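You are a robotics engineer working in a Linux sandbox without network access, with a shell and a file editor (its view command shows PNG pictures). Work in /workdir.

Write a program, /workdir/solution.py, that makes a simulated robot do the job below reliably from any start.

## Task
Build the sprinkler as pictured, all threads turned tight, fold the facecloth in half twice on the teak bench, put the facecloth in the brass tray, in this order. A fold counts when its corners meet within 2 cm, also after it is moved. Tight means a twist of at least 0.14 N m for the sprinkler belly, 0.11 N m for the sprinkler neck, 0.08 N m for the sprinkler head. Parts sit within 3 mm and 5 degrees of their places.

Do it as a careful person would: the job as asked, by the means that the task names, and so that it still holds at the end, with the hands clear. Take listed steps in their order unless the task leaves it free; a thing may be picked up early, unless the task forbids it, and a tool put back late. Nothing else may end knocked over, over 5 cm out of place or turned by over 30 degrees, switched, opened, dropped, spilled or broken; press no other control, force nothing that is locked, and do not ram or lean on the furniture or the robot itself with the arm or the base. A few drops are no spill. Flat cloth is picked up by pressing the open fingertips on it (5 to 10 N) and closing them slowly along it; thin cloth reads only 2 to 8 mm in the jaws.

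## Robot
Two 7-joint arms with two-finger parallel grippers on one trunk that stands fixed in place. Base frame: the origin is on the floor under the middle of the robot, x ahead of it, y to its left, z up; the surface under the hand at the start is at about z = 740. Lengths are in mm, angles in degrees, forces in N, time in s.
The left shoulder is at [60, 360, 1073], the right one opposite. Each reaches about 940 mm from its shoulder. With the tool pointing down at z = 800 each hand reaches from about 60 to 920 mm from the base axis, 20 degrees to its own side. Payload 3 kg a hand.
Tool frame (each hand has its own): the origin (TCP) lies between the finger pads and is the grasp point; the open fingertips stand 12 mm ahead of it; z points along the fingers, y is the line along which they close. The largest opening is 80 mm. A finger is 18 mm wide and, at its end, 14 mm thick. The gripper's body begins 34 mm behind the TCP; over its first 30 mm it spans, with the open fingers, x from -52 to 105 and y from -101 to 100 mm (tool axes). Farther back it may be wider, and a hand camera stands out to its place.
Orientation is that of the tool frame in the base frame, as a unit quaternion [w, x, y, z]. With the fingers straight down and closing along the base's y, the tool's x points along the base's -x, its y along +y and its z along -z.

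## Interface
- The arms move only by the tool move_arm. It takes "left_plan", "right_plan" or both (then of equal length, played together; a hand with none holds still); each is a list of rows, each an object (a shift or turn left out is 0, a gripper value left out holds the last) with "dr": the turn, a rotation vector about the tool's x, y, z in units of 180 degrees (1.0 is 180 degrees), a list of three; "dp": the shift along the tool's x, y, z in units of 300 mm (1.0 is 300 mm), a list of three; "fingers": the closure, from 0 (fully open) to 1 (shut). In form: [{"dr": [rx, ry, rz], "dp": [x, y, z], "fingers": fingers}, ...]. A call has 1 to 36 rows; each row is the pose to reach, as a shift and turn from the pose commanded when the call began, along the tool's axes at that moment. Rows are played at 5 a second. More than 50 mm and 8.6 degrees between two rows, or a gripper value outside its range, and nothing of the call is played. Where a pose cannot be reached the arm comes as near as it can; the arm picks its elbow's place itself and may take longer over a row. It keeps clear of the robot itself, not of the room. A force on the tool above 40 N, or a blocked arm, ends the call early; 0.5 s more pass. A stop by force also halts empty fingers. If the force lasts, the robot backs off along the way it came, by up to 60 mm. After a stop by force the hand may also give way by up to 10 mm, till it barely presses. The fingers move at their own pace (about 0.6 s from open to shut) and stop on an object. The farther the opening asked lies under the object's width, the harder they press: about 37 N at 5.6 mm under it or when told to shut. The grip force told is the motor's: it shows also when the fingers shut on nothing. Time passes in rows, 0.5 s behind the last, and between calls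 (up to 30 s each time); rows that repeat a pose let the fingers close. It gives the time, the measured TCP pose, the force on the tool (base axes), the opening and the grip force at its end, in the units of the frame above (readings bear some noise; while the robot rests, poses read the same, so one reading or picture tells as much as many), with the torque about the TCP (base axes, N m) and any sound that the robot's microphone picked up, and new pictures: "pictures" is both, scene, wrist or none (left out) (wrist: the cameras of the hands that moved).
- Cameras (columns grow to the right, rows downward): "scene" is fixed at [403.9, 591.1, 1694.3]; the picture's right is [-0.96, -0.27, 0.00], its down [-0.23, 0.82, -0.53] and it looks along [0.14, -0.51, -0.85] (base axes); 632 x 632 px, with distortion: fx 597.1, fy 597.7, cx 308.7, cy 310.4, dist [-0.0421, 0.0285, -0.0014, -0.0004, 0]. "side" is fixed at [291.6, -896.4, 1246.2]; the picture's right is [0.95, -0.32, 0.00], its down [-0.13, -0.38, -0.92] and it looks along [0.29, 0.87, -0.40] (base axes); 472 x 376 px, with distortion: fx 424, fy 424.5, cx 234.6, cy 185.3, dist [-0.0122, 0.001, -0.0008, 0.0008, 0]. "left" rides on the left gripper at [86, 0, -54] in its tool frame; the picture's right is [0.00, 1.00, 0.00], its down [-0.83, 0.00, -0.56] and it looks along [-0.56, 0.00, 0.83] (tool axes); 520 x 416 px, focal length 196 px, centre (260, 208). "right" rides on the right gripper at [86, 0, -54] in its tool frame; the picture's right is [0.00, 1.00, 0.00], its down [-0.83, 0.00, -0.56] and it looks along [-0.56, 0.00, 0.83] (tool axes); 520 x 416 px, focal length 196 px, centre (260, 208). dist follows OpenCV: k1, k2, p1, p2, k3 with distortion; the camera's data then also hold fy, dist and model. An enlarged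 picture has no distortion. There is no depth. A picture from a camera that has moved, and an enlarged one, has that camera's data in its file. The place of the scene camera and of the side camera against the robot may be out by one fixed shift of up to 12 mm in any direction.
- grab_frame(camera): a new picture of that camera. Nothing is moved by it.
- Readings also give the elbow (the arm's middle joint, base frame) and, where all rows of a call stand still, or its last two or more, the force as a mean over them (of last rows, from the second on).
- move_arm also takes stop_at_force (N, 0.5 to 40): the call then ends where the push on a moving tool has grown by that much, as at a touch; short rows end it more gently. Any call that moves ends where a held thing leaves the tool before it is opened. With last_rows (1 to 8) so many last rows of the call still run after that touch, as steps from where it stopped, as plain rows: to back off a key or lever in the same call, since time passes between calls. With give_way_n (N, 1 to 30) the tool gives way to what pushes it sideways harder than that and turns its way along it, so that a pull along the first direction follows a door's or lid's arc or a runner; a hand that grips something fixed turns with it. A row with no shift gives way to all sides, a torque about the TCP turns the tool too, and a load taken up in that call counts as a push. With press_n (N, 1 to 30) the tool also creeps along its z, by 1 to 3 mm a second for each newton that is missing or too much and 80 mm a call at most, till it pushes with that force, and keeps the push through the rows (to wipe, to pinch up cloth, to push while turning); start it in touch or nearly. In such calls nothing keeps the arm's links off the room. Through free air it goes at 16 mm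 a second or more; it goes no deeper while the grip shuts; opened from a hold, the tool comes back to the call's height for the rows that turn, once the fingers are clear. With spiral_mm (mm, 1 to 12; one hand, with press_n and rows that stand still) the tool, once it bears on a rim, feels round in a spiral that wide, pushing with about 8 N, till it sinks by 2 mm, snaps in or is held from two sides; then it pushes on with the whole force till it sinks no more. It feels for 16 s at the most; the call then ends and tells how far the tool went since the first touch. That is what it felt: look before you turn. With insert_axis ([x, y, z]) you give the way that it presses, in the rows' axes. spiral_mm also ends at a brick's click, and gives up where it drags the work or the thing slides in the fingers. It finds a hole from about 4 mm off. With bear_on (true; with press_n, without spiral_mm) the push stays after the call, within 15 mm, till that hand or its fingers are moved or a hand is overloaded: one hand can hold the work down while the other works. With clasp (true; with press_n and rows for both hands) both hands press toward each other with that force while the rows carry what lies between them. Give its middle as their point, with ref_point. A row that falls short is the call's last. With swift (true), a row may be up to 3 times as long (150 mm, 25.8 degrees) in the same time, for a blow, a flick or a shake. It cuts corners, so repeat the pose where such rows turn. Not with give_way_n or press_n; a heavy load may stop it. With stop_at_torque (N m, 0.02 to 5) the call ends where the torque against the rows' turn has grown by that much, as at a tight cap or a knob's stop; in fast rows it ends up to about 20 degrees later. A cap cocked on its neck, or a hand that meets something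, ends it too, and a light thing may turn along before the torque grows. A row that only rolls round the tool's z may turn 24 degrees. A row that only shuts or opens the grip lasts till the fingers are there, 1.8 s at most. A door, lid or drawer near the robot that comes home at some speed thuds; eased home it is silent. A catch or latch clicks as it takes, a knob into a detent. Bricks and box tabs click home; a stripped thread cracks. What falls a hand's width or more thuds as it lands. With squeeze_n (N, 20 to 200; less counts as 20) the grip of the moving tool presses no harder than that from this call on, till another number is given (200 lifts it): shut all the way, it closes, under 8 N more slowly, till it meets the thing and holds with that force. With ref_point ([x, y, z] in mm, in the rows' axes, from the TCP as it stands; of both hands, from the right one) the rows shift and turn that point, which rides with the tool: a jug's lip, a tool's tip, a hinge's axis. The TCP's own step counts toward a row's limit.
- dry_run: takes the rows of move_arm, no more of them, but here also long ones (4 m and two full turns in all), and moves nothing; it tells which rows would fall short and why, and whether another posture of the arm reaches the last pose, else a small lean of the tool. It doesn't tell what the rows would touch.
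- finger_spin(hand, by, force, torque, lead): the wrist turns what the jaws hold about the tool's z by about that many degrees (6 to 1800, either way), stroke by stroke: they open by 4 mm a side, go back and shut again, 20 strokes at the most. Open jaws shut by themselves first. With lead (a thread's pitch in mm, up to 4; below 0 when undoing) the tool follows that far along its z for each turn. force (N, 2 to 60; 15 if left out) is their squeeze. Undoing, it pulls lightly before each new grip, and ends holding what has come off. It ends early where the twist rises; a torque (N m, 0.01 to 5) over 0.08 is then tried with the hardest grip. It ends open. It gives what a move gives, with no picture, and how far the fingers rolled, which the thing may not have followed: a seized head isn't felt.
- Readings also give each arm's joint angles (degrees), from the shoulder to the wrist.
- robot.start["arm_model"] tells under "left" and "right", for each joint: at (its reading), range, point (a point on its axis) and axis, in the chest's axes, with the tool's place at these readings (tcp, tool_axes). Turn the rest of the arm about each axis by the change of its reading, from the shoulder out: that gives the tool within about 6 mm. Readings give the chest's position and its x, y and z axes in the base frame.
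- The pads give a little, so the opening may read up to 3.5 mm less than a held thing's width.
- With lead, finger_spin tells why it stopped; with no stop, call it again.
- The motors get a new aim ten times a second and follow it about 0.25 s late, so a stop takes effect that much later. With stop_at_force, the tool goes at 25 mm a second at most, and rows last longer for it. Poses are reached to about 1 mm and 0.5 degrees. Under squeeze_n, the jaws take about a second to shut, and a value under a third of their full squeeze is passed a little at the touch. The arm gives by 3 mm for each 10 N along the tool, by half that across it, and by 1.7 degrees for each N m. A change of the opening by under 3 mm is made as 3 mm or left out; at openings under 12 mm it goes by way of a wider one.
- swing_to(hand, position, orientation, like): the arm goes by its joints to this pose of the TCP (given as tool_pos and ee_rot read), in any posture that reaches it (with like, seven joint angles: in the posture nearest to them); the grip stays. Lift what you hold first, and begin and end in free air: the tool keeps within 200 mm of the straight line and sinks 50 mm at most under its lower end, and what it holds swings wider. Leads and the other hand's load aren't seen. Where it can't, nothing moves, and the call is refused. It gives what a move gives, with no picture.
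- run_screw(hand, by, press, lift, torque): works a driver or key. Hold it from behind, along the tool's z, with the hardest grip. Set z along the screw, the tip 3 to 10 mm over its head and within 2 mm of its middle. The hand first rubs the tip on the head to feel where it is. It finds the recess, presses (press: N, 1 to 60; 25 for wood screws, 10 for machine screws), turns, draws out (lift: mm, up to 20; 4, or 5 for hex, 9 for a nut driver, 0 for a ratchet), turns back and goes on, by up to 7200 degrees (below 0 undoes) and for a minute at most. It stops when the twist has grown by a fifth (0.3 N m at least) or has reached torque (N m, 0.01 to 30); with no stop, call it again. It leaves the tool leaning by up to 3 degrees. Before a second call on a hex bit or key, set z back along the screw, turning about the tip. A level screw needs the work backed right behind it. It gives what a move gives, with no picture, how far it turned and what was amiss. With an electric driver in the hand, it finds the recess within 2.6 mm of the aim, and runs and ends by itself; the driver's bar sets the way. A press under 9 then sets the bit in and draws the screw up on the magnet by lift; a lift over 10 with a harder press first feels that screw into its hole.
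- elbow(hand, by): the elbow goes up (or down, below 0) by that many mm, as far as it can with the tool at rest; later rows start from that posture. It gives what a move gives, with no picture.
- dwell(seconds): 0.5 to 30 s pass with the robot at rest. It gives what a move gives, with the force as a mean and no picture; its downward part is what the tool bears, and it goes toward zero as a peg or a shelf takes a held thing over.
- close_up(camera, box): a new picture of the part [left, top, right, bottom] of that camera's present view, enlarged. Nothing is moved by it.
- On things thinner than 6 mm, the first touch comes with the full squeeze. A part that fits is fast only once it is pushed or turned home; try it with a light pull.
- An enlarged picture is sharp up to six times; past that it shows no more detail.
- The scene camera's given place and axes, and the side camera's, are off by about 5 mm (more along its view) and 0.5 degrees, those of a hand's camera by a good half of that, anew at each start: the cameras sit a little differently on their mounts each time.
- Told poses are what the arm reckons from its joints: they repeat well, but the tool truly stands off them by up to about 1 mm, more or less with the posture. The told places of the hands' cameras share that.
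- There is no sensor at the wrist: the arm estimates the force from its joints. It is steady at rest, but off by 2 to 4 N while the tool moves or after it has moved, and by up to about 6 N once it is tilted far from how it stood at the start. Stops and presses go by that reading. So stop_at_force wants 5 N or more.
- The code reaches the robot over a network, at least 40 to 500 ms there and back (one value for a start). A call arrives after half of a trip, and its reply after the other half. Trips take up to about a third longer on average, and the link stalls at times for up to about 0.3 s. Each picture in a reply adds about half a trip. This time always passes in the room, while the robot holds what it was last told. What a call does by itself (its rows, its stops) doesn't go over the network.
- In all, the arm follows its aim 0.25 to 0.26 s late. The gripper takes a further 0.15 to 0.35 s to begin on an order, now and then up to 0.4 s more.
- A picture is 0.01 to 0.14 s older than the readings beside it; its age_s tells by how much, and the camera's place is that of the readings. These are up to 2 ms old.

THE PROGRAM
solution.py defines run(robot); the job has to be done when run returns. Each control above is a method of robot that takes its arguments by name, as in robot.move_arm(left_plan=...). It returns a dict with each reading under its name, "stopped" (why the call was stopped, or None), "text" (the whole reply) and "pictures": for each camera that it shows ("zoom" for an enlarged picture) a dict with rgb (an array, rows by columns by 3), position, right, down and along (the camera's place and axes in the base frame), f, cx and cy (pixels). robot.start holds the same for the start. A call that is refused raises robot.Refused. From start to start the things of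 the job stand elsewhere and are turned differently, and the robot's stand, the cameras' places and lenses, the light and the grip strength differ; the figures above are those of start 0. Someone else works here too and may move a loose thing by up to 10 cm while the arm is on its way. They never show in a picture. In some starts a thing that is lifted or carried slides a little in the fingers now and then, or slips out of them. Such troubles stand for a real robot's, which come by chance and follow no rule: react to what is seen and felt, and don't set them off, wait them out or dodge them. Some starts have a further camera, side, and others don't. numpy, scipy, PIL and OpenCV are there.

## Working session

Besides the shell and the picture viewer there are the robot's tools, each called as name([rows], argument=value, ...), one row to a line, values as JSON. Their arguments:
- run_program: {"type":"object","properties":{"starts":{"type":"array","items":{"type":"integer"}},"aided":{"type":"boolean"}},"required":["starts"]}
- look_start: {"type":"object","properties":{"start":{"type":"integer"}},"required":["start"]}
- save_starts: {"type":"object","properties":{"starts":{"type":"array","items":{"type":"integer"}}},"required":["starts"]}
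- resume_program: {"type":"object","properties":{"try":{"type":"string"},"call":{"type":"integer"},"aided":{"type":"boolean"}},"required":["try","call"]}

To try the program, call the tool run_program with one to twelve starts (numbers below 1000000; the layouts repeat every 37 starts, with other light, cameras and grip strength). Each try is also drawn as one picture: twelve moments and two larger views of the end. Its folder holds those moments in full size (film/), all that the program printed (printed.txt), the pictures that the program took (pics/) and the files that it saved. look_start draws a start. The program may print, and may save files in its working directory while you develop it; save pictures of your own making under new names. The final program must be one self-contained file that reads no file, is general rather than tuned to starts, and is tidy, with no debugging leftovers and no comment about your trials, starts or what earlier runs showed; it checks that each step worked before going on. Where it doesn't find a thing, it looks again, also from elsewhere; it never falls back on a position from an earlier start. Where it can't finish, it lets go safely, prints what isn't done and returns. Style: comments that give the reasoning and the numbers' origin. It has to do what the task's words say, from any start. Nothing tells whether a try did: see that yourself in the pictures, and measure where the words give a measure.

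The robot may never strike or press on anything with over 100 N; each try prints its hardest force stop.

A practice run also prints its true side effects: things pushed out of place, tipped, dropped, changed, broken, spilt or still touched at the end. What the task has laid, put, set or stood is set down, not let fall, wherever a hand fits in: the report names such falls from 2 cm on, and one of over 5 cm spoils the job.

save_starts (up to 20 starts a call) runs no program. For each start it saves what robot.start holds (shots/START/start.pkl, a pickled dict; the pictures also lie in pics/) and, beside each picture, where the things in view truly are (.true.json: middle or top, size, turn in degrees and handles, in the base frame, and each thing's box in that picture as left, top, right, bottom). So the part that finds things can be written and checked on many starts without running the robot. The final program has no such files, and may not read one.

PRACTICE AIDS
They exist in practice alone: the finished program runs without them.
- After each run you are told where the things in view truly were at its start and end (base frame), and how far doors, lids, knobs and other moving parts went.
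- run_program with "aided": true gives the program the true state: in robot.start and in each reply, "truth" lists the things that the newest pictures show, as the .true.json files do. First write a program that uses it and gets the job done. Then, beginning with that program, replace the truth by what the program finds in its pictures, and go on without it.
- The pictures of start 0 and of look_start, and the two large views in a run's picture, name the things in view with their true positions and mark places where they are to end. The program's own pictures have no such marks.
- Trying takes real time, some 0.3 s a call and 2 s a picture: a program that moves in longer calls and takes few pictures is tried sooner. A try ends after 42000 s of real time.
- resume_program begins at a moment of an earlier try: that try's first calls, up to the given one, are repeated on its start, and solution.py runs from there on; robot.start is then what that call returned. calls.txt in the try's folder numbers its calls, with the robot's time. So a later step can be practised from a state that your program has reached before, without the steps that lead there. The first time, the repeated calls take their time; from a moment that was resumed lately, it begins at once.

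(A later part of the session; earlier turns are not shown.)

```bash
cd /workdir && cat src/00_head.py src/08_chain.py src/10_arms.py src/20_view.py
```

```text
"""Builds the sprinkler, folds the facecloth twice and lays it in the brass tray.

Lengths are in mm, angles in degrees, forces in N, all in the robot's base frame.
"""
import copy
import itertools
from collections import namedtuple

import cv2
import numpy as np
from scipy import ndimage, optimize, spatial
from scipy.spatial.transform import Rotation

BENCH = 740.0  # height of the bench top, as the task gives it
UP = np.array([0.0, 0.0, 1.0])


class Mishap(Exception):
    """A step did not turn out as planned; the caller looks again and has another go."""


# ---------------------------------------------------------------- geometry
# A pose is [x, y, z, yaw, pitch, roll]. With all angles 0 the fingers point down, close along
# the base's y, and the hand's camera is on the robot's side. Yaw is the hand's heading; it is
# never wrapped, so that it also tells how far the wrist is wound. A positive pitch leans the
# hand's body toward its heading and raises the camera.
FINGERS_DOWN = np.diag([-1.0, 1.0, -1.0])


def pose_at(point, yaw=0.0, pitch=0.0, roll=0.0):
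    return np.array([*point, yaw, pitch, roll], float)


def axes_of(pose):
    """The tool's x, y and z as columns; also for an array of poses."""
    return Rotation.from_euler('ZYX', pose[..., 3:], degrees=True).as_matrix() @ FINGERS_DOWN


def shifted(pose, shift):
    return pose + np.r_[shift, 0.0, 0.0, 0.0]


def backed(pose, distance):
    """The pose drawn back along its own fingers."""
    return shifted(pose, -distance * axes_of(pose)[:, 2])


def at_height(thing, z):
    """A point or a pose, brought to another height."""
    return np.r_[thing[:2], z, thing[3:]]


def norm(v):
    return np.linalg.norm(v, axis=-1)


def unit(v):
    return v / np.maximum(norm(v), 1e-9)[..., None]


def heading(degrees):
    angle = np.radians(degrees)
    return np.stack([np.cos(angle), np.sin(angle), 0 * angle], -1)


def bearing(v):
    return np.degrees(np.arctan2(v[1], v[0]))


def wrap(degrees):
    return (degrees + 180) % 360 - 180


def steps_through(ways, stride=40.0, turn=8.0):
    """Cuts the legs between waypoints into even steps. Each waypoint has one pose a hand."""
    steps = []
    for a, b in zip(ways, ways[1:]):
        d = np.atleast_2d(b - a)
        count = int(np.ceil(max(norm(d[:, :3]).max() / stride,
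                                (norm(d[:, 3:5]) + np.abs(d[:, 5])).max() / turn, 1)))
        steps += [a + (b - a) * k / count for k in range(1, count + 1)]
    return np.array(steps)


# ---------------------------------------------------------------- the arms' joints and links
# Balls that fill the links, measured from pictures: the joint that they count from (0 is the
# shoulder's), two (joint's axis, distance) steps from it, and the radius. The forearm bows out
# to one side of the wrist.
LINK_BALLS = [
    (2, (2, 50), (3, 0), 62), (3, (3, 55), (4, 0), 58), (3, (3, -55), (4, 0), 58),  # elbow
    (4, (4, 310), (5, 0), 60), (4, (4, 230), (5, 0), 60), (4, (4, 160), (5, -50), 50),  # forearm
    (4, (4, 85), (5, -85), 42), (4, (4, 0), (5, -82), 54), (4, (4, 0), (5, -30), 54),
    (4, (4, 0), (5, 8), 52), (6, (6, 140), (5, 0), 52), (6, (6, 90), (5, 0), 50),  # wrist
    (6, (6, 35), (5, 0), 52)]


class Chain:
    """One arm's kinematics, from the model that the robot tells. Angles are in degrees."""

    def __init__(self, start, hand):
        model = start['arm_model'][hand]
        chest, turn = np.array(start['chest position']), np.array(start['chest axes'])
        self.mirror = 1 if hand == 'left' else -1  # the right arm is the left one's mirror image
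        self.told = np.array(model['at'], float)
        self.low, self.high = np.array(model['range'], float).T
        self.points = chest + np.array([*model['point'], model['tcp']]) @ turn
        self.axes = unit(np.array(model['axis']) @ turn)
        self.tool = (np.array(model['tool_axes']) @ turn).T

    def forward(self, joints):
        """A point on each joint's axis and, last, the TCP; the joints' axes; the tool's axes."""
        turns = Rotation.from_rotvec(self.axes * (joints - self.told)[:, None], degrees=True).as_matrix()
        points, axes, turn = self.points.copy(), self.axes.copy(), np.eye(3)
        for k in range(7):
            axes[k] = turn @ self.axes[k]
            turn = turn @ turns[k]
            points[k + 1] = points[k] + turn @ (self.points[k + 1] - self.points[k])
        return points, axes, turn @ self.tool

    def track(self, joints, poses):
        """The joints at each of these near poses, or None if one is out of reach.

        The robot, too, turns its joints as little as it can, which sets where the elbow goes.
        """
        postures = []
        low, high = np.minimum(self.low + 3, joints - 1), np.maximum(self.high - 3, joints + 1)
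        for pose, wanted in zip(poses, axes_of(poses)):
            for _ in range(6):
                points, axes, tool = self.forward(joints)
                miss = np.r_[(pose[:3] - points[7]) / 300, np.cross(tool.T, wanted.T).sum(0) / 2]
                if norm(miss) < 0.005:
                    break
                slopes = np.c_[np.cross(axes, points[7] - points[:7]) / 300, axes]
                step = slopes @ np.linalg.solve(slopes.T @ slopes + 1e-4 * np.eye(6), miss)
                joints = joints + np.degrees(step)
            if norm(miss) > 0.005 or (joints < low).any() or (joints > high).any():
                return None
            postures.append(joints)
        return postures

    def balls(self, joints):
        """The links as balls: their centres and radii."""
        points, axes, _ = self.forward(joints)
        centres = [points[joint] + self.mirror * (axes[first] * far + axes[second] * aside)
                   for joint, (first, far), (second, aside), _ in LINK_BALLS]
        return np.array(centres), np.array([ball[3] for ball in LINK_BALLS])


# ---------------------------------------------------------------- the arms
HANDS = ('left', 'right')
WIDE_OPEN = 80.0
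GIVE = 0.3  # mm that the arm gives along the tool for each newton, as the task gives it


def closure(opening):
    return float(np.clip(1 - opening / WIDE_OPEN, 0, 1))


class Arms:
    """Moves the hands by poses in the base frame and keeps the newest readings."""

    def __init__(self, robot):
        self.robot = robot
        self.reply = robot.start
        self.yaw_near = dict.fromkeys(HANDS, 0.0)
        self.chain = {hand: Chain(robot.start, hand) for hand in HANDS}

    def pose(self, hand):
        w, x, y, z = self.reply[hand + '_ee_rot']
        turn = Rotation.from_quat([x, y, z, w]) * Rotation.from_matrix(FINGERS_DOWN)
        yaw, pitch, roll = turn.as_euler('ZYX', degrees=True)
        yaw = self.yaw_near[hand] + wrap(yaw - self.yaw_near[hand])
        return pose_at(self.reply[hand + '_tool_pos'], yaw, pitch, roll)

    def joints(self, hand):
        return np.array(self.reply[hand + '_joint angles'], float)

    def width(self, hand):
        return self.reply[hand + '_grip_width']

    def push(self, hand):
        """How hard the tool presses along its fingers."""
        return -axes_of(self.pose(hand))[:, 2] @ self.reply[hand + '_contact_force']

    def rows(self, hand, poses, opening=None):
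        """Poses as rows of move_arm, which count from the present pose along the tool's axes."""
        now = self.pose(hand)
        axes = axes_of(now)
        shifts = (poses[:, :3] - now[:3]) @ axes / 300
        turns = Rotation.from_matrix(axes.T @ axes_of(poses)).as_rotvec() / np.pi
        for before, turn in zip(turns, turns[1:]):
            if norm(turn - before) > 1:  # past half a turn a rotation vector flips over
                turn -= 2 * unit(turn)
        grip = {} if opening is None else {'fingers': closure(opening)}
        return [{'dp': p.tolist(), 'dr': r.tolist(), **grip} for p, r in zip(shifts, turns)]

    def play(self, plans, **options):
        """One call of move_arm. Returns whether it ran to its end."""
        self.reply = self.robot.move_arm(**{hand + '_plan': rows for hand, rows in plans.items()},
                                         **options)
        return not self.reply['stopped']

    def glide(self, ways, opening=None, stride=40.0, turn=8.0, **options):
        """Takes one hand or both through their waypoints. Returns whether they got there."""
        hands = list(ways)
        points = np.array([[self.pose(hand), *ways[hand]] for hand in hands]).swapaxes(0, 1)
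        steps = steps_through(points, stride, turn)
        for first in range(0, len(steps), 36):
            part = steps[first:first + 36]
            plans = {hand: self.rows(hand, part[:, k], opening) for k, hand in enumerate(hands)}
            self.yaw_near.update({hand: part[len(part) // 2, k, 3] for k, hand in enumerate(hands)})
            if not self.play(plans, **options):
                return False
            # A row out of reach ends the call without a stop being told.
            miss = np.array([self.pose(hand) for hand in hands]) - part[-1]
            if norm(miss[:, :3]).max() > 12 or np.abs(miss[:, 4]).max() > 4:
                return False
        return True

    def move_all(self, ways, **options):
        if not self.glide(ways, **options):
            raise Mishap(self.reply['stopped'] or 'a pose was out of reach')

    def move(self, hand, *ways, **options):
        self.move_all({hand: ways}, **options)

    def settle(self, hand, pose):
        """Moves, then makes up for what the arm fell short by."""
        self.move(hand, pose)
        if norm((self.pose(hand) - pose)[:3]) > 0.3:
            self.move(hand, pose)

    def feel(self, hand, *ways, stride=5.0):
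        """Moves slowly and stops at a touch. Returns whether something was touched."""
        # The force reads up to 4 N off in motion, so 6 N is the lightest sure touch.
        return not self.glide({hand: ways}, stride=stride, stop_at_force=6)

    def grip(self, hands, opening, **options):
        self.play({hand: [{'fingers': closure(opening)}] * 3 for hand in hands}, **options)

    def advance(self, hand, distance):
        """Shifts the tool along its fingers, or back for a distance below 0."""
        count = int(abs(distance) // 30) + 1
        return self.play({hand: [{'dp': [0, 0, distance * k / count / 300]}
                                 for k in range(1, count + 1)]})

    def roll(self, hand, angle, pace=22.0, **options):
        """Turns a hand that points down about its fingers; above 0 is clockwise from above."""
        count = int(np.ceil(abs(angle) / pace))
        self.yaw_near[hand] = self.pose(hand)[3] - angle / 2
        return self.play({hand: [{'dr': [0, 0, angle * k / count / 180]}
                                 for k in range(1, count + 1)]}, **options)

    def ease(self, hand):
        """Takes back the push that a pressing call leaves on."""
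        self.advance(hand, -GIVE * max(self.push(hand) - 1, 0))

    def raise_elbow(self, hand):
        """Move by move the elbow drifts to one side; this brings it back over the arm."""
        points = self.chain[hand].forward(self.joints(hand))[0]
        if abs((points[3] - points[0]) @ unit(np.cross(points[4] - points[0], UP))) > 60:
            self.reply = self.robot.elbow(hand=hand, by=100)

    def unwind(self, hand):
        """Takes the posture that the arm had at the start; the hand stays where it is."""
        self.raise_elbow(hand)
        self.reply = self.robot.swing_to(
            hand=hand, position=self.reply[hand + '_tool_pos'],
            orientation=self.reply[hand + '_ee_rot'], like=self.chain[hand].told.tolist())

    def reaches(self, hand, *ways):
        """Whether the arm could follow these waypoints from its present posture."""
        steps = steps_through([self.pose(hand), *ways], stride=400, turn=45)
        reply = self.robot.dry_run(**{hand + '_plan': self.rows(hand, steps[:36])})
        return 'short' not in reply['text']


# ---------------------------------------------------------------- pictures
# The hands' cameras as the task gives them: place and axes in the tool frame, size and lens.
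CAMERA_PLACE = np.array([86.0, 0.0, -54.0])
CAMERA_AXES = np.array([[0, 1, 0], [-0.8267, 0, -0.5626], [-0.5626, 0, 0.8267]]).T
CAMERA_SIZE = np.array([520.0, 416.0])
CAMERA_F = 196.0


def hand_blocks(opening):
    """The hand as boxes in the tool frame, each by its lowest and its highest corner.

    Finger tips and body are the task's figures; the rest was measured from pictures.
    """
    blocks = [((-33, -101, -100), (33, 101, -34)),  # body
              ((-52, -45, -100), (98, 45, -45)), ((0, -45, -100), (105, 45, -57)),  # the camera
              ((-86, -24, -158), (0, 24, -105))]  # the handle on the wrist
    for side in (-1, 1):
        for wide, thick, back, front in ((9, 14, -12, 12), (11, 27, -34, -10)):
            y = sorted((side * opening / 2, side * (opening / 2 + thick)))
            blocks.append(((-wide, y[0], back), (wide, y[1], front)))
    return np.array(blocks, float)


def sample(image, pixels):
    """The image at fractional pixels, given in an array of any shape."""
    flat = pixels.reshape(-1, 2).astype(np.float32)
    rows = -(-len(flat) // 4096)  # cv2.remap takes no side over 32767
    grid = np.resize(flat, (rows, min(len(flat), 4096), 2))
    values = cv2.remap(image, grid, None, cv2.INTER_LINEAR, borderMode=cv2.BORDER_REPLICATE)
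    depth = image.shape[2:]
    return values.reshape(-1, *depth)[:len(flat)].reshape(pixels.shape[:-1] + depth)


class View:
    """A picture of a hand's camera with its geometry. Pixel centres lie on whole numbers."""

    def __init__(self, picture, mount, opening):
        self.rgb = picture['rgb']
        self.told_place = np.array(picture['position'], float)
        self.told_axes = np.array([picture['right'], picture['down'], picture['along']], float).T
        self.f = picture['f']
        self.centre = np.array([picture['cx'], picture['cy']]) - 0.5
        self.remount(mount)
        smooth = cv2.GaussianBlur(self.rgb.astype(np.float32), (0, 0), 0.9)
        # Brightness counts less than hue for edges: polished metal is full of highlights.
        self.lab = cv2.cvtColor(smooth / 255, cv2.COLOR_RGB2Lab) * np.float32([0.7, 1, 1])
        # Ratios of the channels do not change with the light's strength; 8 tames dark grain.
        red, green, blue = np.log(smooth + 8).transpose(2, 0, 1)
        self.hue = np.dstack([red - green, blue - green])
        self.light = green
        self.free = self.past_the_hand(opening)

    def past_the_hand(self, opening):
        """1 where the picture shows the room and 0 where the hand's own fingers or body are."""
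        free = np.ones(self.rgb.shape[:2], np.uint8)
        blocks = hand_blocks(opening) + np.array([-2.5, 2.5])[:, None]
        for block in np.delete(blocks, [1, 2, 3], axis=0):
            local = (np.array(list(itertools.product(*block.T))) - CAMERA_PLACE) @ CAMERA_AXES
            pixels = self.centre + self.f * local[:, :2] / np.maximum(local[:, 2:], 5.0)
            cv2.fillConvexPoly(free, cv2.convexHull(pixels.astype(np.int32)), 0)
        free[[0, -1]] = free[:, [0, -1]] = 0
        return free

    def remount(self, mount):
        """Corrects the told pose by a shift (mm) and a turn (radians) in the camera's axes."""
        self.place = self.told_place + self.told_axes @ mount[:3]
        self.axes = self.told_axes @ Rotation.from_rotvec(mount[3:]).as_matrix()

    def project(self, points):
        local = (points - self.place) @ self.axes
        return self.centre + self.f * local[..., :2] / np.maximum(local[..., 2:], 1.0)

    def rays(self, pixels):
        flat = (pixels - self.centre) / self.f
        return unit(flat @ self.axes[:, :2].T + self.axes[:, 2])

    def on_level(self, pixels, z):
        rays = self.rays(pixels)
        return self.place + rays * (z - self.place[2]) / np.minimum(rays[..., 2:], -1e-3)

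    def shows(self, pixels):
        return sample(self.free, pixels) > 0

    def scale(self, point):
        """Pixels to the mm at that point."""
        return self.f / ((point - self.place) @ self.axes[:, 2])


class Eyes:
    """Takes pictures with the hands' cameras."""

    def __init__(self, arms):
        self.arms = arms
        self.mount = {hand: np.zeros(6) for hand in HANDS}

    def whole(self, hand):
        picture = self.arms.robot.grab_frame(camera=hand)['pictures'][hand]
        return View(picture, self.mount[hand], self.arms.width(hand))

    def closer(self, hand, points, tiles=1):
        """An enlarged picture that holds these points, put together from tiles by tiles."""
        pose = self.arms.pose(hand)
        local = ((points - pose[:3]) @ axes_of(pose) - CAMERA_PLACE) @ CAMERA_AXES
        pixels = CAMERA_SIZE / 2 + CAMERA_F * local[:, :2] / np.maximum(local[:, 2:], 1.0)
        # Past six times a picture shows no more. Sizes of 10 by 8 keep the tiles on whole pixels.
        share = np.clip((np.ptp(pixels, axis=0) / CAMERA_SIZE).max(), 1 / 6, 1)
        tile = np.array([10, 8]) * min(np.ceil(share * 52 / tiles), 52 // tiles)
        corner = (pixels.min(0) + pixels.max(0) - tile * tiles) / 2
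        corner = np.clip(corner, 0, CAMERA_SIZE - tile * tiles).round()
        pictures = [[self.arms.robot.close_up(
            camera=hand, box=[*map(float, corner + tile * (i, j)), *map(float, corner + tile * (i + 1, j + 1))]
        )['pictures']['zoom'] for i in range(tiles)] for j in range(tiles)]
        rgb = np.vstack([np.hstack([picture['rgb'] for picture in row]) for row in pictures])
        return View({**pictures[0][0], 'rgb': rgb}, self.mount[hand], self.arms.width(hand))
```

```bash
cd /workdir && cat src/70_cloth.py dev.py ef.py e13.py mk.sh; cat tools/folds.py tools/seq.py tools/p.py tools/ed.py
```

```text
# ---------------------------------------------------------------- the facecloth in pictures
CLOTH_LONG, CLOTH_SHORT, CLOTH_THICK = 397.0, 280.0, 5.0  # measured from pictures
HEM_HUE = np.array([-0.22, 0.33])

Corner = namedtuple('Corner', 'tip way clear')  # `way` is the bearing that the tip points along


def cloth_measure(view):
    """Above 0 on the cloth, pink or white; below 0 on teak, brass, the floor and the green table."""
    red, blue = tint(view).transpose(2, 0, 1)
    return np.clip(np.minimum(blue - 0.22 - 0.55 * np.maximum(red + 0.1, 0), red + 0.36) / 0.08, -1, 1)


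def pink_measure(view):
    """Above 0 on the pink alone, even against the red floor; 0 where glare leaves no hue."""
    red, blue = view.hue.transpose(2, 0, 1)
    pink = np.clip(np.minimum(red + blue - 0.28, 2 * blue + 0.25) / 0.12, -1, 1)
    return np.where(view.rgb[..., 0] > 250, np.maximum(pink, 0), pink)


def largest_patch(mask):
    labels = ndimage.label(ndimage.binary_opening(mask, iterations=2))[0]
    return labels == np.bincount(labels.ravel(), minlength=2)[1:].argmax() + 1


def wedge(first, last, size):
    """Weights, on a grid of 1.5 mm, just inside and just outside the angle between two bearings."""
    near = Chart([-45] * 2, [46] * 2, 1.5).points(0.0)
    outside = (near @ np.transpose([heading(first - 90), heading(last + 90)])).max(-1)
    weight = np.abs(outside) * np.exp(-0.5 * ((outside / 3.5) ** 2 + (norm(near) / size) ** 2))
    return [np.float32(part / part.sum()) for part in (weight * (outside < 0), weight * (outside > 0))]


def find_corner(view, chart, allowed, ways, white=0.0):
    """The clearest right angle in the outline of cloth that lies flat on the bench.

    `white` is the weight given to a white hem in the corner: a fold can look like a corner too.
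    """
    level = BENCH + CLOTH_THICK / 2
    drawn = chart.draw([view], cloth_measure, level)
    hem = chart.draw([view], lambda view: likeness(tint(view), HEM_HUE), level)
    corners = []
    for way in ways:
        inner, outer = wedge(way + 135, way + 225, 22)
        clear = cv2.filter2D(drawn, -1, (inner - outer) / 2)
        score = allowed * (clear + white * cv2.filter2D(hem, -1, inner)) / (1 + white / 2)
        i, j = np.unravel_index(score.argmax(), score.shape)
        corners.append(Corner(np.array([chart.x[i], chart.y[j], BENCH]), way, score[i, j]))
    return max(corners, key=lambda corner: corner.clear)


class Edge:
    """A straight edge on the bench, with axes along it, across it to its right, and up."""

    def __init__(self, start, end):
        self.start, self.length = at_height(start, BENCH), norm((end - start)[:2])
        self.yaw = bearing(end - start)
        self.axes = np.array([heading(self.yaw), heading(self.yaw - 90), UP])

    def at(self, along, across, height=0.0):
        return self.start + np.stack(np.broadcast_arrays(along, across, height), -1) @ self.axes


def stripe_shown(view, corner):
    """How much white shows in the middle of the long edge that runs off to a corner's left.

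    The stripe ends there, unless another part of the cloth lies over it.
    """
    edge = Edge(corner.tip, corner.tip + heading(corner.way + 135))
    pixels = view.project(edge.at(*np.mgrid[155:235, -45:-2], CLOTH_THICK))
    return (sample(np.float32(likeness(tint(view), HEM_HUE)), pixels) * view.shows(pixels)).mean()


def measure_piece(view, edge, width, height):
    """The four corners of the folded cloth that lies along an edge, and how well it fills them.

    The corners come as (along, across): both on the edge's own side, then both on the other.
    """
    along, across = np.mgrid[-50:edge.length + 50:1.0, -50:width + 50:1.0]
    pixels = view.project(edge.at(along, across, height))
    cloth = largest_patch(sample(np.float32(cloth_measure(view)), pixels) * view.shows(pixels) > 0)
    if cloth.sum() < edge.length * width / 2:
        raise Mishap('the cloth was not where it had been laid')
    cells = np.c_[along[cloth], across[cloth]]
    corners = []
    for way in np.array([(-1, -1), (1, -1), (-1, 1), (1, 1)]):
        # Each corner is where the two edges near it meet; its very tip may be round.
        outward = cells * way
        near = outward[(outward > outward[outward.sum(1).argmax()] - 45).all(1)]
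        corners.append(np.percentile(near, 99, axis=0) * way)
    corners = np.array(corners)
    return corners, len(cells) / cv2.contourArea(np.float32(corners[[0, 1, 3, 2]]))


# ---- dev hooks
import builtins, pickle, time
SPY=None
def fmt(a):
    if isinstance(a,Part):
        t=SPY.truth.get(a.shape.name) if SPY else None
        e=' err%s/%d'%(fmt(a.at(SH0[a.shape.name].height/2)-t['centre']),t['tilt']) if t else ''
        return '%s%s t%.0f az%.0f%s'%(a.shape.name,fmt(a.centre.round()),a.tilt,bearing(a.axis),e)
    if isinstance(a,(np.ndarray,list,tuple)): return '['+' '.join(fmt(x) for x in a)+']'
    if isinstance(a,(float,np.floating)): return ('%.2f'%a if abs(a)<1 else '%.1f'%a).rstrip('0').rstrip('.')
    return str(a)
SH0={s.name:s for s in (FOOT,BELLY,THIMBLE,NECK,COLLAR,HEAD)}
def log(*a):
    with open('log.txt','a') as f: builtins.print('%4.0f'%(SPY.t if SPY else 0),'#%d'%(SPY.n if SPY else 0),*map(fmt,a),file=f)
def print(*a):
    log('PRINT',*a); builtins.print(*a)
def extra(r):
    std=('time_s','left_','right_','chest','left joints','right joints','stops so far','head pan','hardest press')
    return [l[:200] for l in r['text'].split('\n') if not l.startswith(std)]
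class Spy:
    def __init__(s,robot):
        global SPY; SPY=s
        s.robot=robot; s.start=robot.start; s.Refused=robot.Refused; s.truth={}; s.shots=[]; s.moves=[]; s.tag=''; s.t=0; s.n=0; s.w=80; s.note(robot.start)
    def note(s,r):
        s.t=r.get('time_s') or s.t; s.w={h:r.get(h+'_grip_width') for h in HANDS} if r.get('left_grip_width') is not None else s.w
        for t in r.get('truth') or []: s.truth[t['name'].split()[-1] if t['name']!='towel tray' else 'towel']=t
    def __getattr__(s,name):
        f=getattr(s.robot,name)
        def call(**kw):
            r=f(**kw); s.note(r); s.n+=1
            if name in('grab_frame','close_up'):
                for p in r['pictures'].values():
                    s.shots.append((s.n,{k:v for k,v in p.items() if k!='rgb'},dict(s.truth),s.w.get(kw['camera'],80)))
            elif name!='dry_run':
                s.moves.append((s.n,name,kw,{k:v for k,v in r.items() if k not in('pictures','truth')}))
                e=[x for x in extra(r) if 'changed by as much' not in x and x.strip()]
                if e: log('   !',e)
            return r
        return call
    def dump(s): pickle.dump(s.shots,open('shots.pkl','wb')); pickle.dump(({k:v for k,v in s.start.items() if k!='pictures'},s.moves),open('moves.pkl','wb'))
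def guarded(f):
    def run(robot):
        R=Spy(robot)
        try: f(R)
        except Exception:
            import traceback; log(traceback.format_exc())
        finally: R.dump()
    return run
def true_room(A,T):
    L=Layout.__new__(Layout); b=T['board']; t=T['tray']; l=T['leaflet']; B=T['bench']['top']
    L.board=Oblong(b['centre'],b['yaw']+90,BOARD_SIZE); L.tray=Oblong(t['centre'],t['yaw']+90,TRAY_SIZE)
    L.leaflet=Oblong(np.array(l['centre'])-83*heading(l['yaw']+90),l['yaw']+90,(30,420)); L.front=B[0]-399; L.wall=B[1]+650
    room=Room(L,A.chain); room.parts['foot']=stack_at(np.array(T['foot']['centre']),5)
    return room
def true_corners(tag='',camera='scene'):
    SPY.truth.pop('facecloth',None)
    for c in (camera,'right','left'):
        SPY.grab_frame(camera=c)
        if 'facecloth' in SPY.truth: break
    t=SPY.truth['facecloth']; C=np.array(t['own_corners'],float)
    if tag: log(tag,C.round(),'open',t['lies_open'],'top',t['top_z'])
    return C
HEAPS=np.array([[704,-246,515,-354],[684,-247,483,-332],[725,-187,582,-333],[737,-280,624,-464],[649,-425,464,-555],[651,-269,481,-411],[630,-316,434,-398],[771,-332,567,-401],[662,-291,469,-396],[814,-305,614,-367],[679,-233,563,-405],[587,-252,380,-331],[612,-318,495,-483],[701,-219,527,-353],[646,-187,477,-335],[635,-211,490,-341],[603,-316,468,-459],[609,-222,429,-343],[666,-256,469,-328],[687,-291,504,-419],[729,-224,544,-341],[755,-194,563,-284],[718,-334,538,-450],[616,-169,452,-315],[733,-302,622,-501],[670,-261,484,-370],[592,-218,425,-359],[631,-246,483,-403],[731,-375,546,-491],[688,-211,517,-330],[621,-198,430,-288],[665,-201,556,-398],[627,-328,454,-451],[684,-203,540,-345],[735,-326,571,-472],[774,-217,584,-333],[764,-239,589,-365]])
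def layout_index(C): return int(norm(HEAPS-np.r_[C[1][:2],C[3][:2]]).argmin())
def probe(tag,o):
    if tag in('tail','piece','corner','trail','third') and 'facecloth' in SPY.truth: C=np.array(SPY.truth['facecloth']['own_corners'],float)
    else:
        try: C=true_corners('','scene' if tag in('stretched','steep') else 'right')
        except KeyError: return
    if tag=='corner': k=norm(C-o.tip).argmin(); log('   corner',o.tip[:2],o.way,o.clear,'T',k,(C[k]-o.tip).round()); return
    d=spatial.distance.squareform(spatial.distance.pdist(C[:,:2])); t=SPY.truth['facecloth']
    log('   T',tag,((C-o.start)@o.axes.T).round(),'max',d.max().round(),'open',t['lies_open'],'top',t['top_z']-BENCH)
def dev_folder(R):
    A=Arms(R); E=Eyes(A); T=dict(R.truth)
    if 'leaflet' not in T: T['leaflet']=dict(centre=[T['board']['centre'][0]+400,T['board']['centre'][1],0],yaw=-90)
    room=true_room(A,T); foot=room.parts['foot']=stack_at(np.array(T['foot']['centre']),0)
    views=[]; spot=at_height(foot.centre+[-60,150,0],1040); b=bearing(foot.centre-spot)
    for d in (-25,25):
        A.move('left',pose_at(spot,b+d)); views.append(E.closer('left',foot.envelope(18)))
    m=np.zeros(6); align(views,foot,(0,0,0,0),(12,8,6,4,3,2,1.5,1,0.7,0.7),m); E.mount['left']=m
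    return Folder(A,E,room)
def attempts(F,n,rest=lambda F,span:F.put_in_tray(F.fold_across(F.fold_lengthwise(span)))):
    for _ in range(n):
        try: rest(F,F.spread_out()); log('DONE'); return True
        except Mishap as m: print('Facecloth:',m)
        finally: F.attempt+=1
@guarded
def run(R):
    F=dev_folder(R); attempts(F,2); attempts(F,3); F.let_go()
#!/bin/bash
# mk.sh part1.py part2.py ... -> solution.py
cat "$@" > /workdir/solution.py
# folds.py RUN: truth of strip, pad and tray for each finished cycle. Corners as near-low, near-top, far-top, far-low.
import sys,glob,re,numpy as np
def arr(s): return np.array([float(x) if x not in('-','') else 0 for x in re.sub(r'[\[\]]','',s).split(' ')])
def spread(C): return np.linalg.norm(C[:,None,:2]-C[None,:,:2],axis=-1).max()
f=lambda v:'(%3.0f,%3.0f)'%(v[0],v[1])
for d in sorted(glob.glob(f'/workdir/runs/{sys.argv[1]}_start*')):
    T=[];order=None
    for l in open(d+'/log.txt'):
        m=re.match(r'\s*(\d+) #(\d+)\s+(.*)',l)
        if not m: continue
        n,t=m[2],m[3]
        if t.startswith('T tail'):
            C=arr(re.search(r'\[\[.*\]\]',t)[0]).reshape(4,3); low=np.argsort(C[:,2])[:2]; a,b=low[np.argsort(C[low,0])]; order=[a,a^1,b^1,b]; T=[]; W=[]
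        elif t.startswith('pinched') and order: W.append(t.split()[7])
        elif t.startswith('T piece'): T.append((n,arr(re.search(r'\[\[.*\]\]',t)[0]).reshape(4,3)[order],list(W))); W=[]
        elif t.startswith(('DONE','PRINT')) and T:
            S=T[0][1]; out=f"{d.split('start')[1]:>3} {''.join(map(str,order))} #{T[0][0]:>3} n{f(S[1]-S[0])} f{f(S[2]-S[3])}"
            last=None
            for n,C,w in T[1:]:
                if abs(C[3,0]-C[0,0])>200: continue
                if last is not None and np.abs((C-C[0])-(last-last[0])).max()<3 and not w: continue
                out+=f" | {'/'.join(w)} #{n} "+''.join(f(C[k]-C[0]) for k in(1,2,3))+' %2.0f'%spread(C); last=C
            print(out); T=[]
# seq.py RUN [starts]: one compact line per attempt
import sys,glob,re,numpy as np
def arr(s): return np.array([float(x) if x not in('-','') else 0 for x in re.sub(r'[\[\]]','',s).split(' ')])
for d in sorted(glob.glob(f'/workdir/runs/{sys.argv[1]}_start*')):
    if sys.argv[2:] and d.split('start')[1] not in sys.argv[2:]: continue
    print('==',d.split('/')[-1]); out=''
    for l in open(d+'/log.txt'):
        m=re.match(r'\s*(\d+) #(\d+)\s+(.*)',l)
        if not m: out+=' TB:'+l.strip()[:80]; continue
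        n,t=m[2],m[3]
        if t.startswith('heap'): out+=f' #{n} H%s/%s'%(t.split()[-1],t.split()[-3])
        elif t.startswith('corner') and ' T ' in t:
            k,e=re.search(r'T (\d) (\[.*\])',t).groups(); e=np.linalg.norm(arr(e)[:2]); out+=f' c{k}'+(f'({e:.0f})' if e>9 else '')
        elif t.startswith('pinched'): w=t.split(); out+=f' {w[1][0].upper()}{w[7]}'
        elif t.startswith('trailing'): w=re.sub(r'[\[\]]','',t).split(); out+=' trail(%.0f,%.0f,%s)'%(float(w[1]),float(w[2]),w[5])
        elif t.startswith('third'): w=re.sub(r'[\[\]]','',t).split(); out+=f' #{n} 3rd(%.0f,%.0f,%s,s%s)'%(float(w[1]),float(w[2]),w[5],w[7])
        elif t.startswith('stretched'): out+=' span%.0f'%float(t.split()[2])
        elif t.startswith('tail'): w=re.sub(r'[\[\]]','',t).split(); out+=' t(%.0f,%.0f|%.0f|%s,%s)'%(float(w[2]),float(w[5]),float(w[7]),w[10][1:],w[11][1:])
        elif t.startswith('piece'): out+=' P'
        elif t.startswith('!'): out+=f' !#{n}'+re.sub(r'hand out of reach, approached as far as the arm can|the commanded pose is now the measured one','',t[2:])[:75]
        elif t.startswith(('PRINT','DONE')): print(out,'=>',t.replace('PRINT Facecloth: ',''),m[1]+'s'); out=''
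    if out: print(out)
# p.py cols w h run:call[~k0~k1][,call...] ...  newest picture at or before that call (k0..k1 = neighbours) -> v/a.png
import pickle,glob,os,cv2,numpy as np,sys
cols,W,H=map(int,sys.argv[1:4]); ims=[]
for a in sys.argv[4:]:
    run,rest=a.split(':'); d=glob.glob(f'/workdir/runs/{run}')[0]; sh=pickle.load(open(d+'/shots.pkl','rb'))
    fs=sorted([f for f in glob.glob(d+'/pics/*.png') if not os.path.basename(f).startswith('000_')],key=lambda f:int(os.path.basename(f).split('_')[0]))[-len(sh):]
    for t in rest.split(','):
        call,*k=map(int,t.split('~')); i0=([j for j,s in enumerate(sh) if s[0]<=call] or [0])[-1]
        for i in range(i0+(k[0] if k else 0),i0+(k[1] if k else 0)+1):
            c=np.zeros((H,W,3),np.uint8)
            if 0<=i<len(fs):
                im=cv2.imread(fs[i]); s=min(W/im.shape[1],H/im.shape[0]); r=cv2.resize(im,None,fx=s,fy=s,interpolation=cv2.INTER_AREA if s<1 else cv2.INTER_CUBIC)[:H,:W]; c[:r.shape[0],:r.shape[1]]=r
                cv2.putText(c,f'{os.path.basename(d).replace("start","")} #{sh[i][0]}',(3,12),0,0.42,(0,255,255),1)
            ims.append(c)
while len(ims)%cols: ims.append(ims[0]*0)
cv2.imwrite('/workdir/v/a.png',np.vstack([np.hstack(ims[i:i+cols]) for i in range(0,len(ims),cols)]))
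def edit(f,*pairs):
    s=open(f).read()
    for a,b in pairs:
        assert s.count(a)==1,(f,s.count(a),a); s=s.replace(a,b)
    open(f,'w').write(s)
def block(f,start,end,new):
    s=open(f).read(); i=s.index(start); j=s.index(end,i) if end else len(s); open(f,'w').write(s[:i]+new+s[j:])
```

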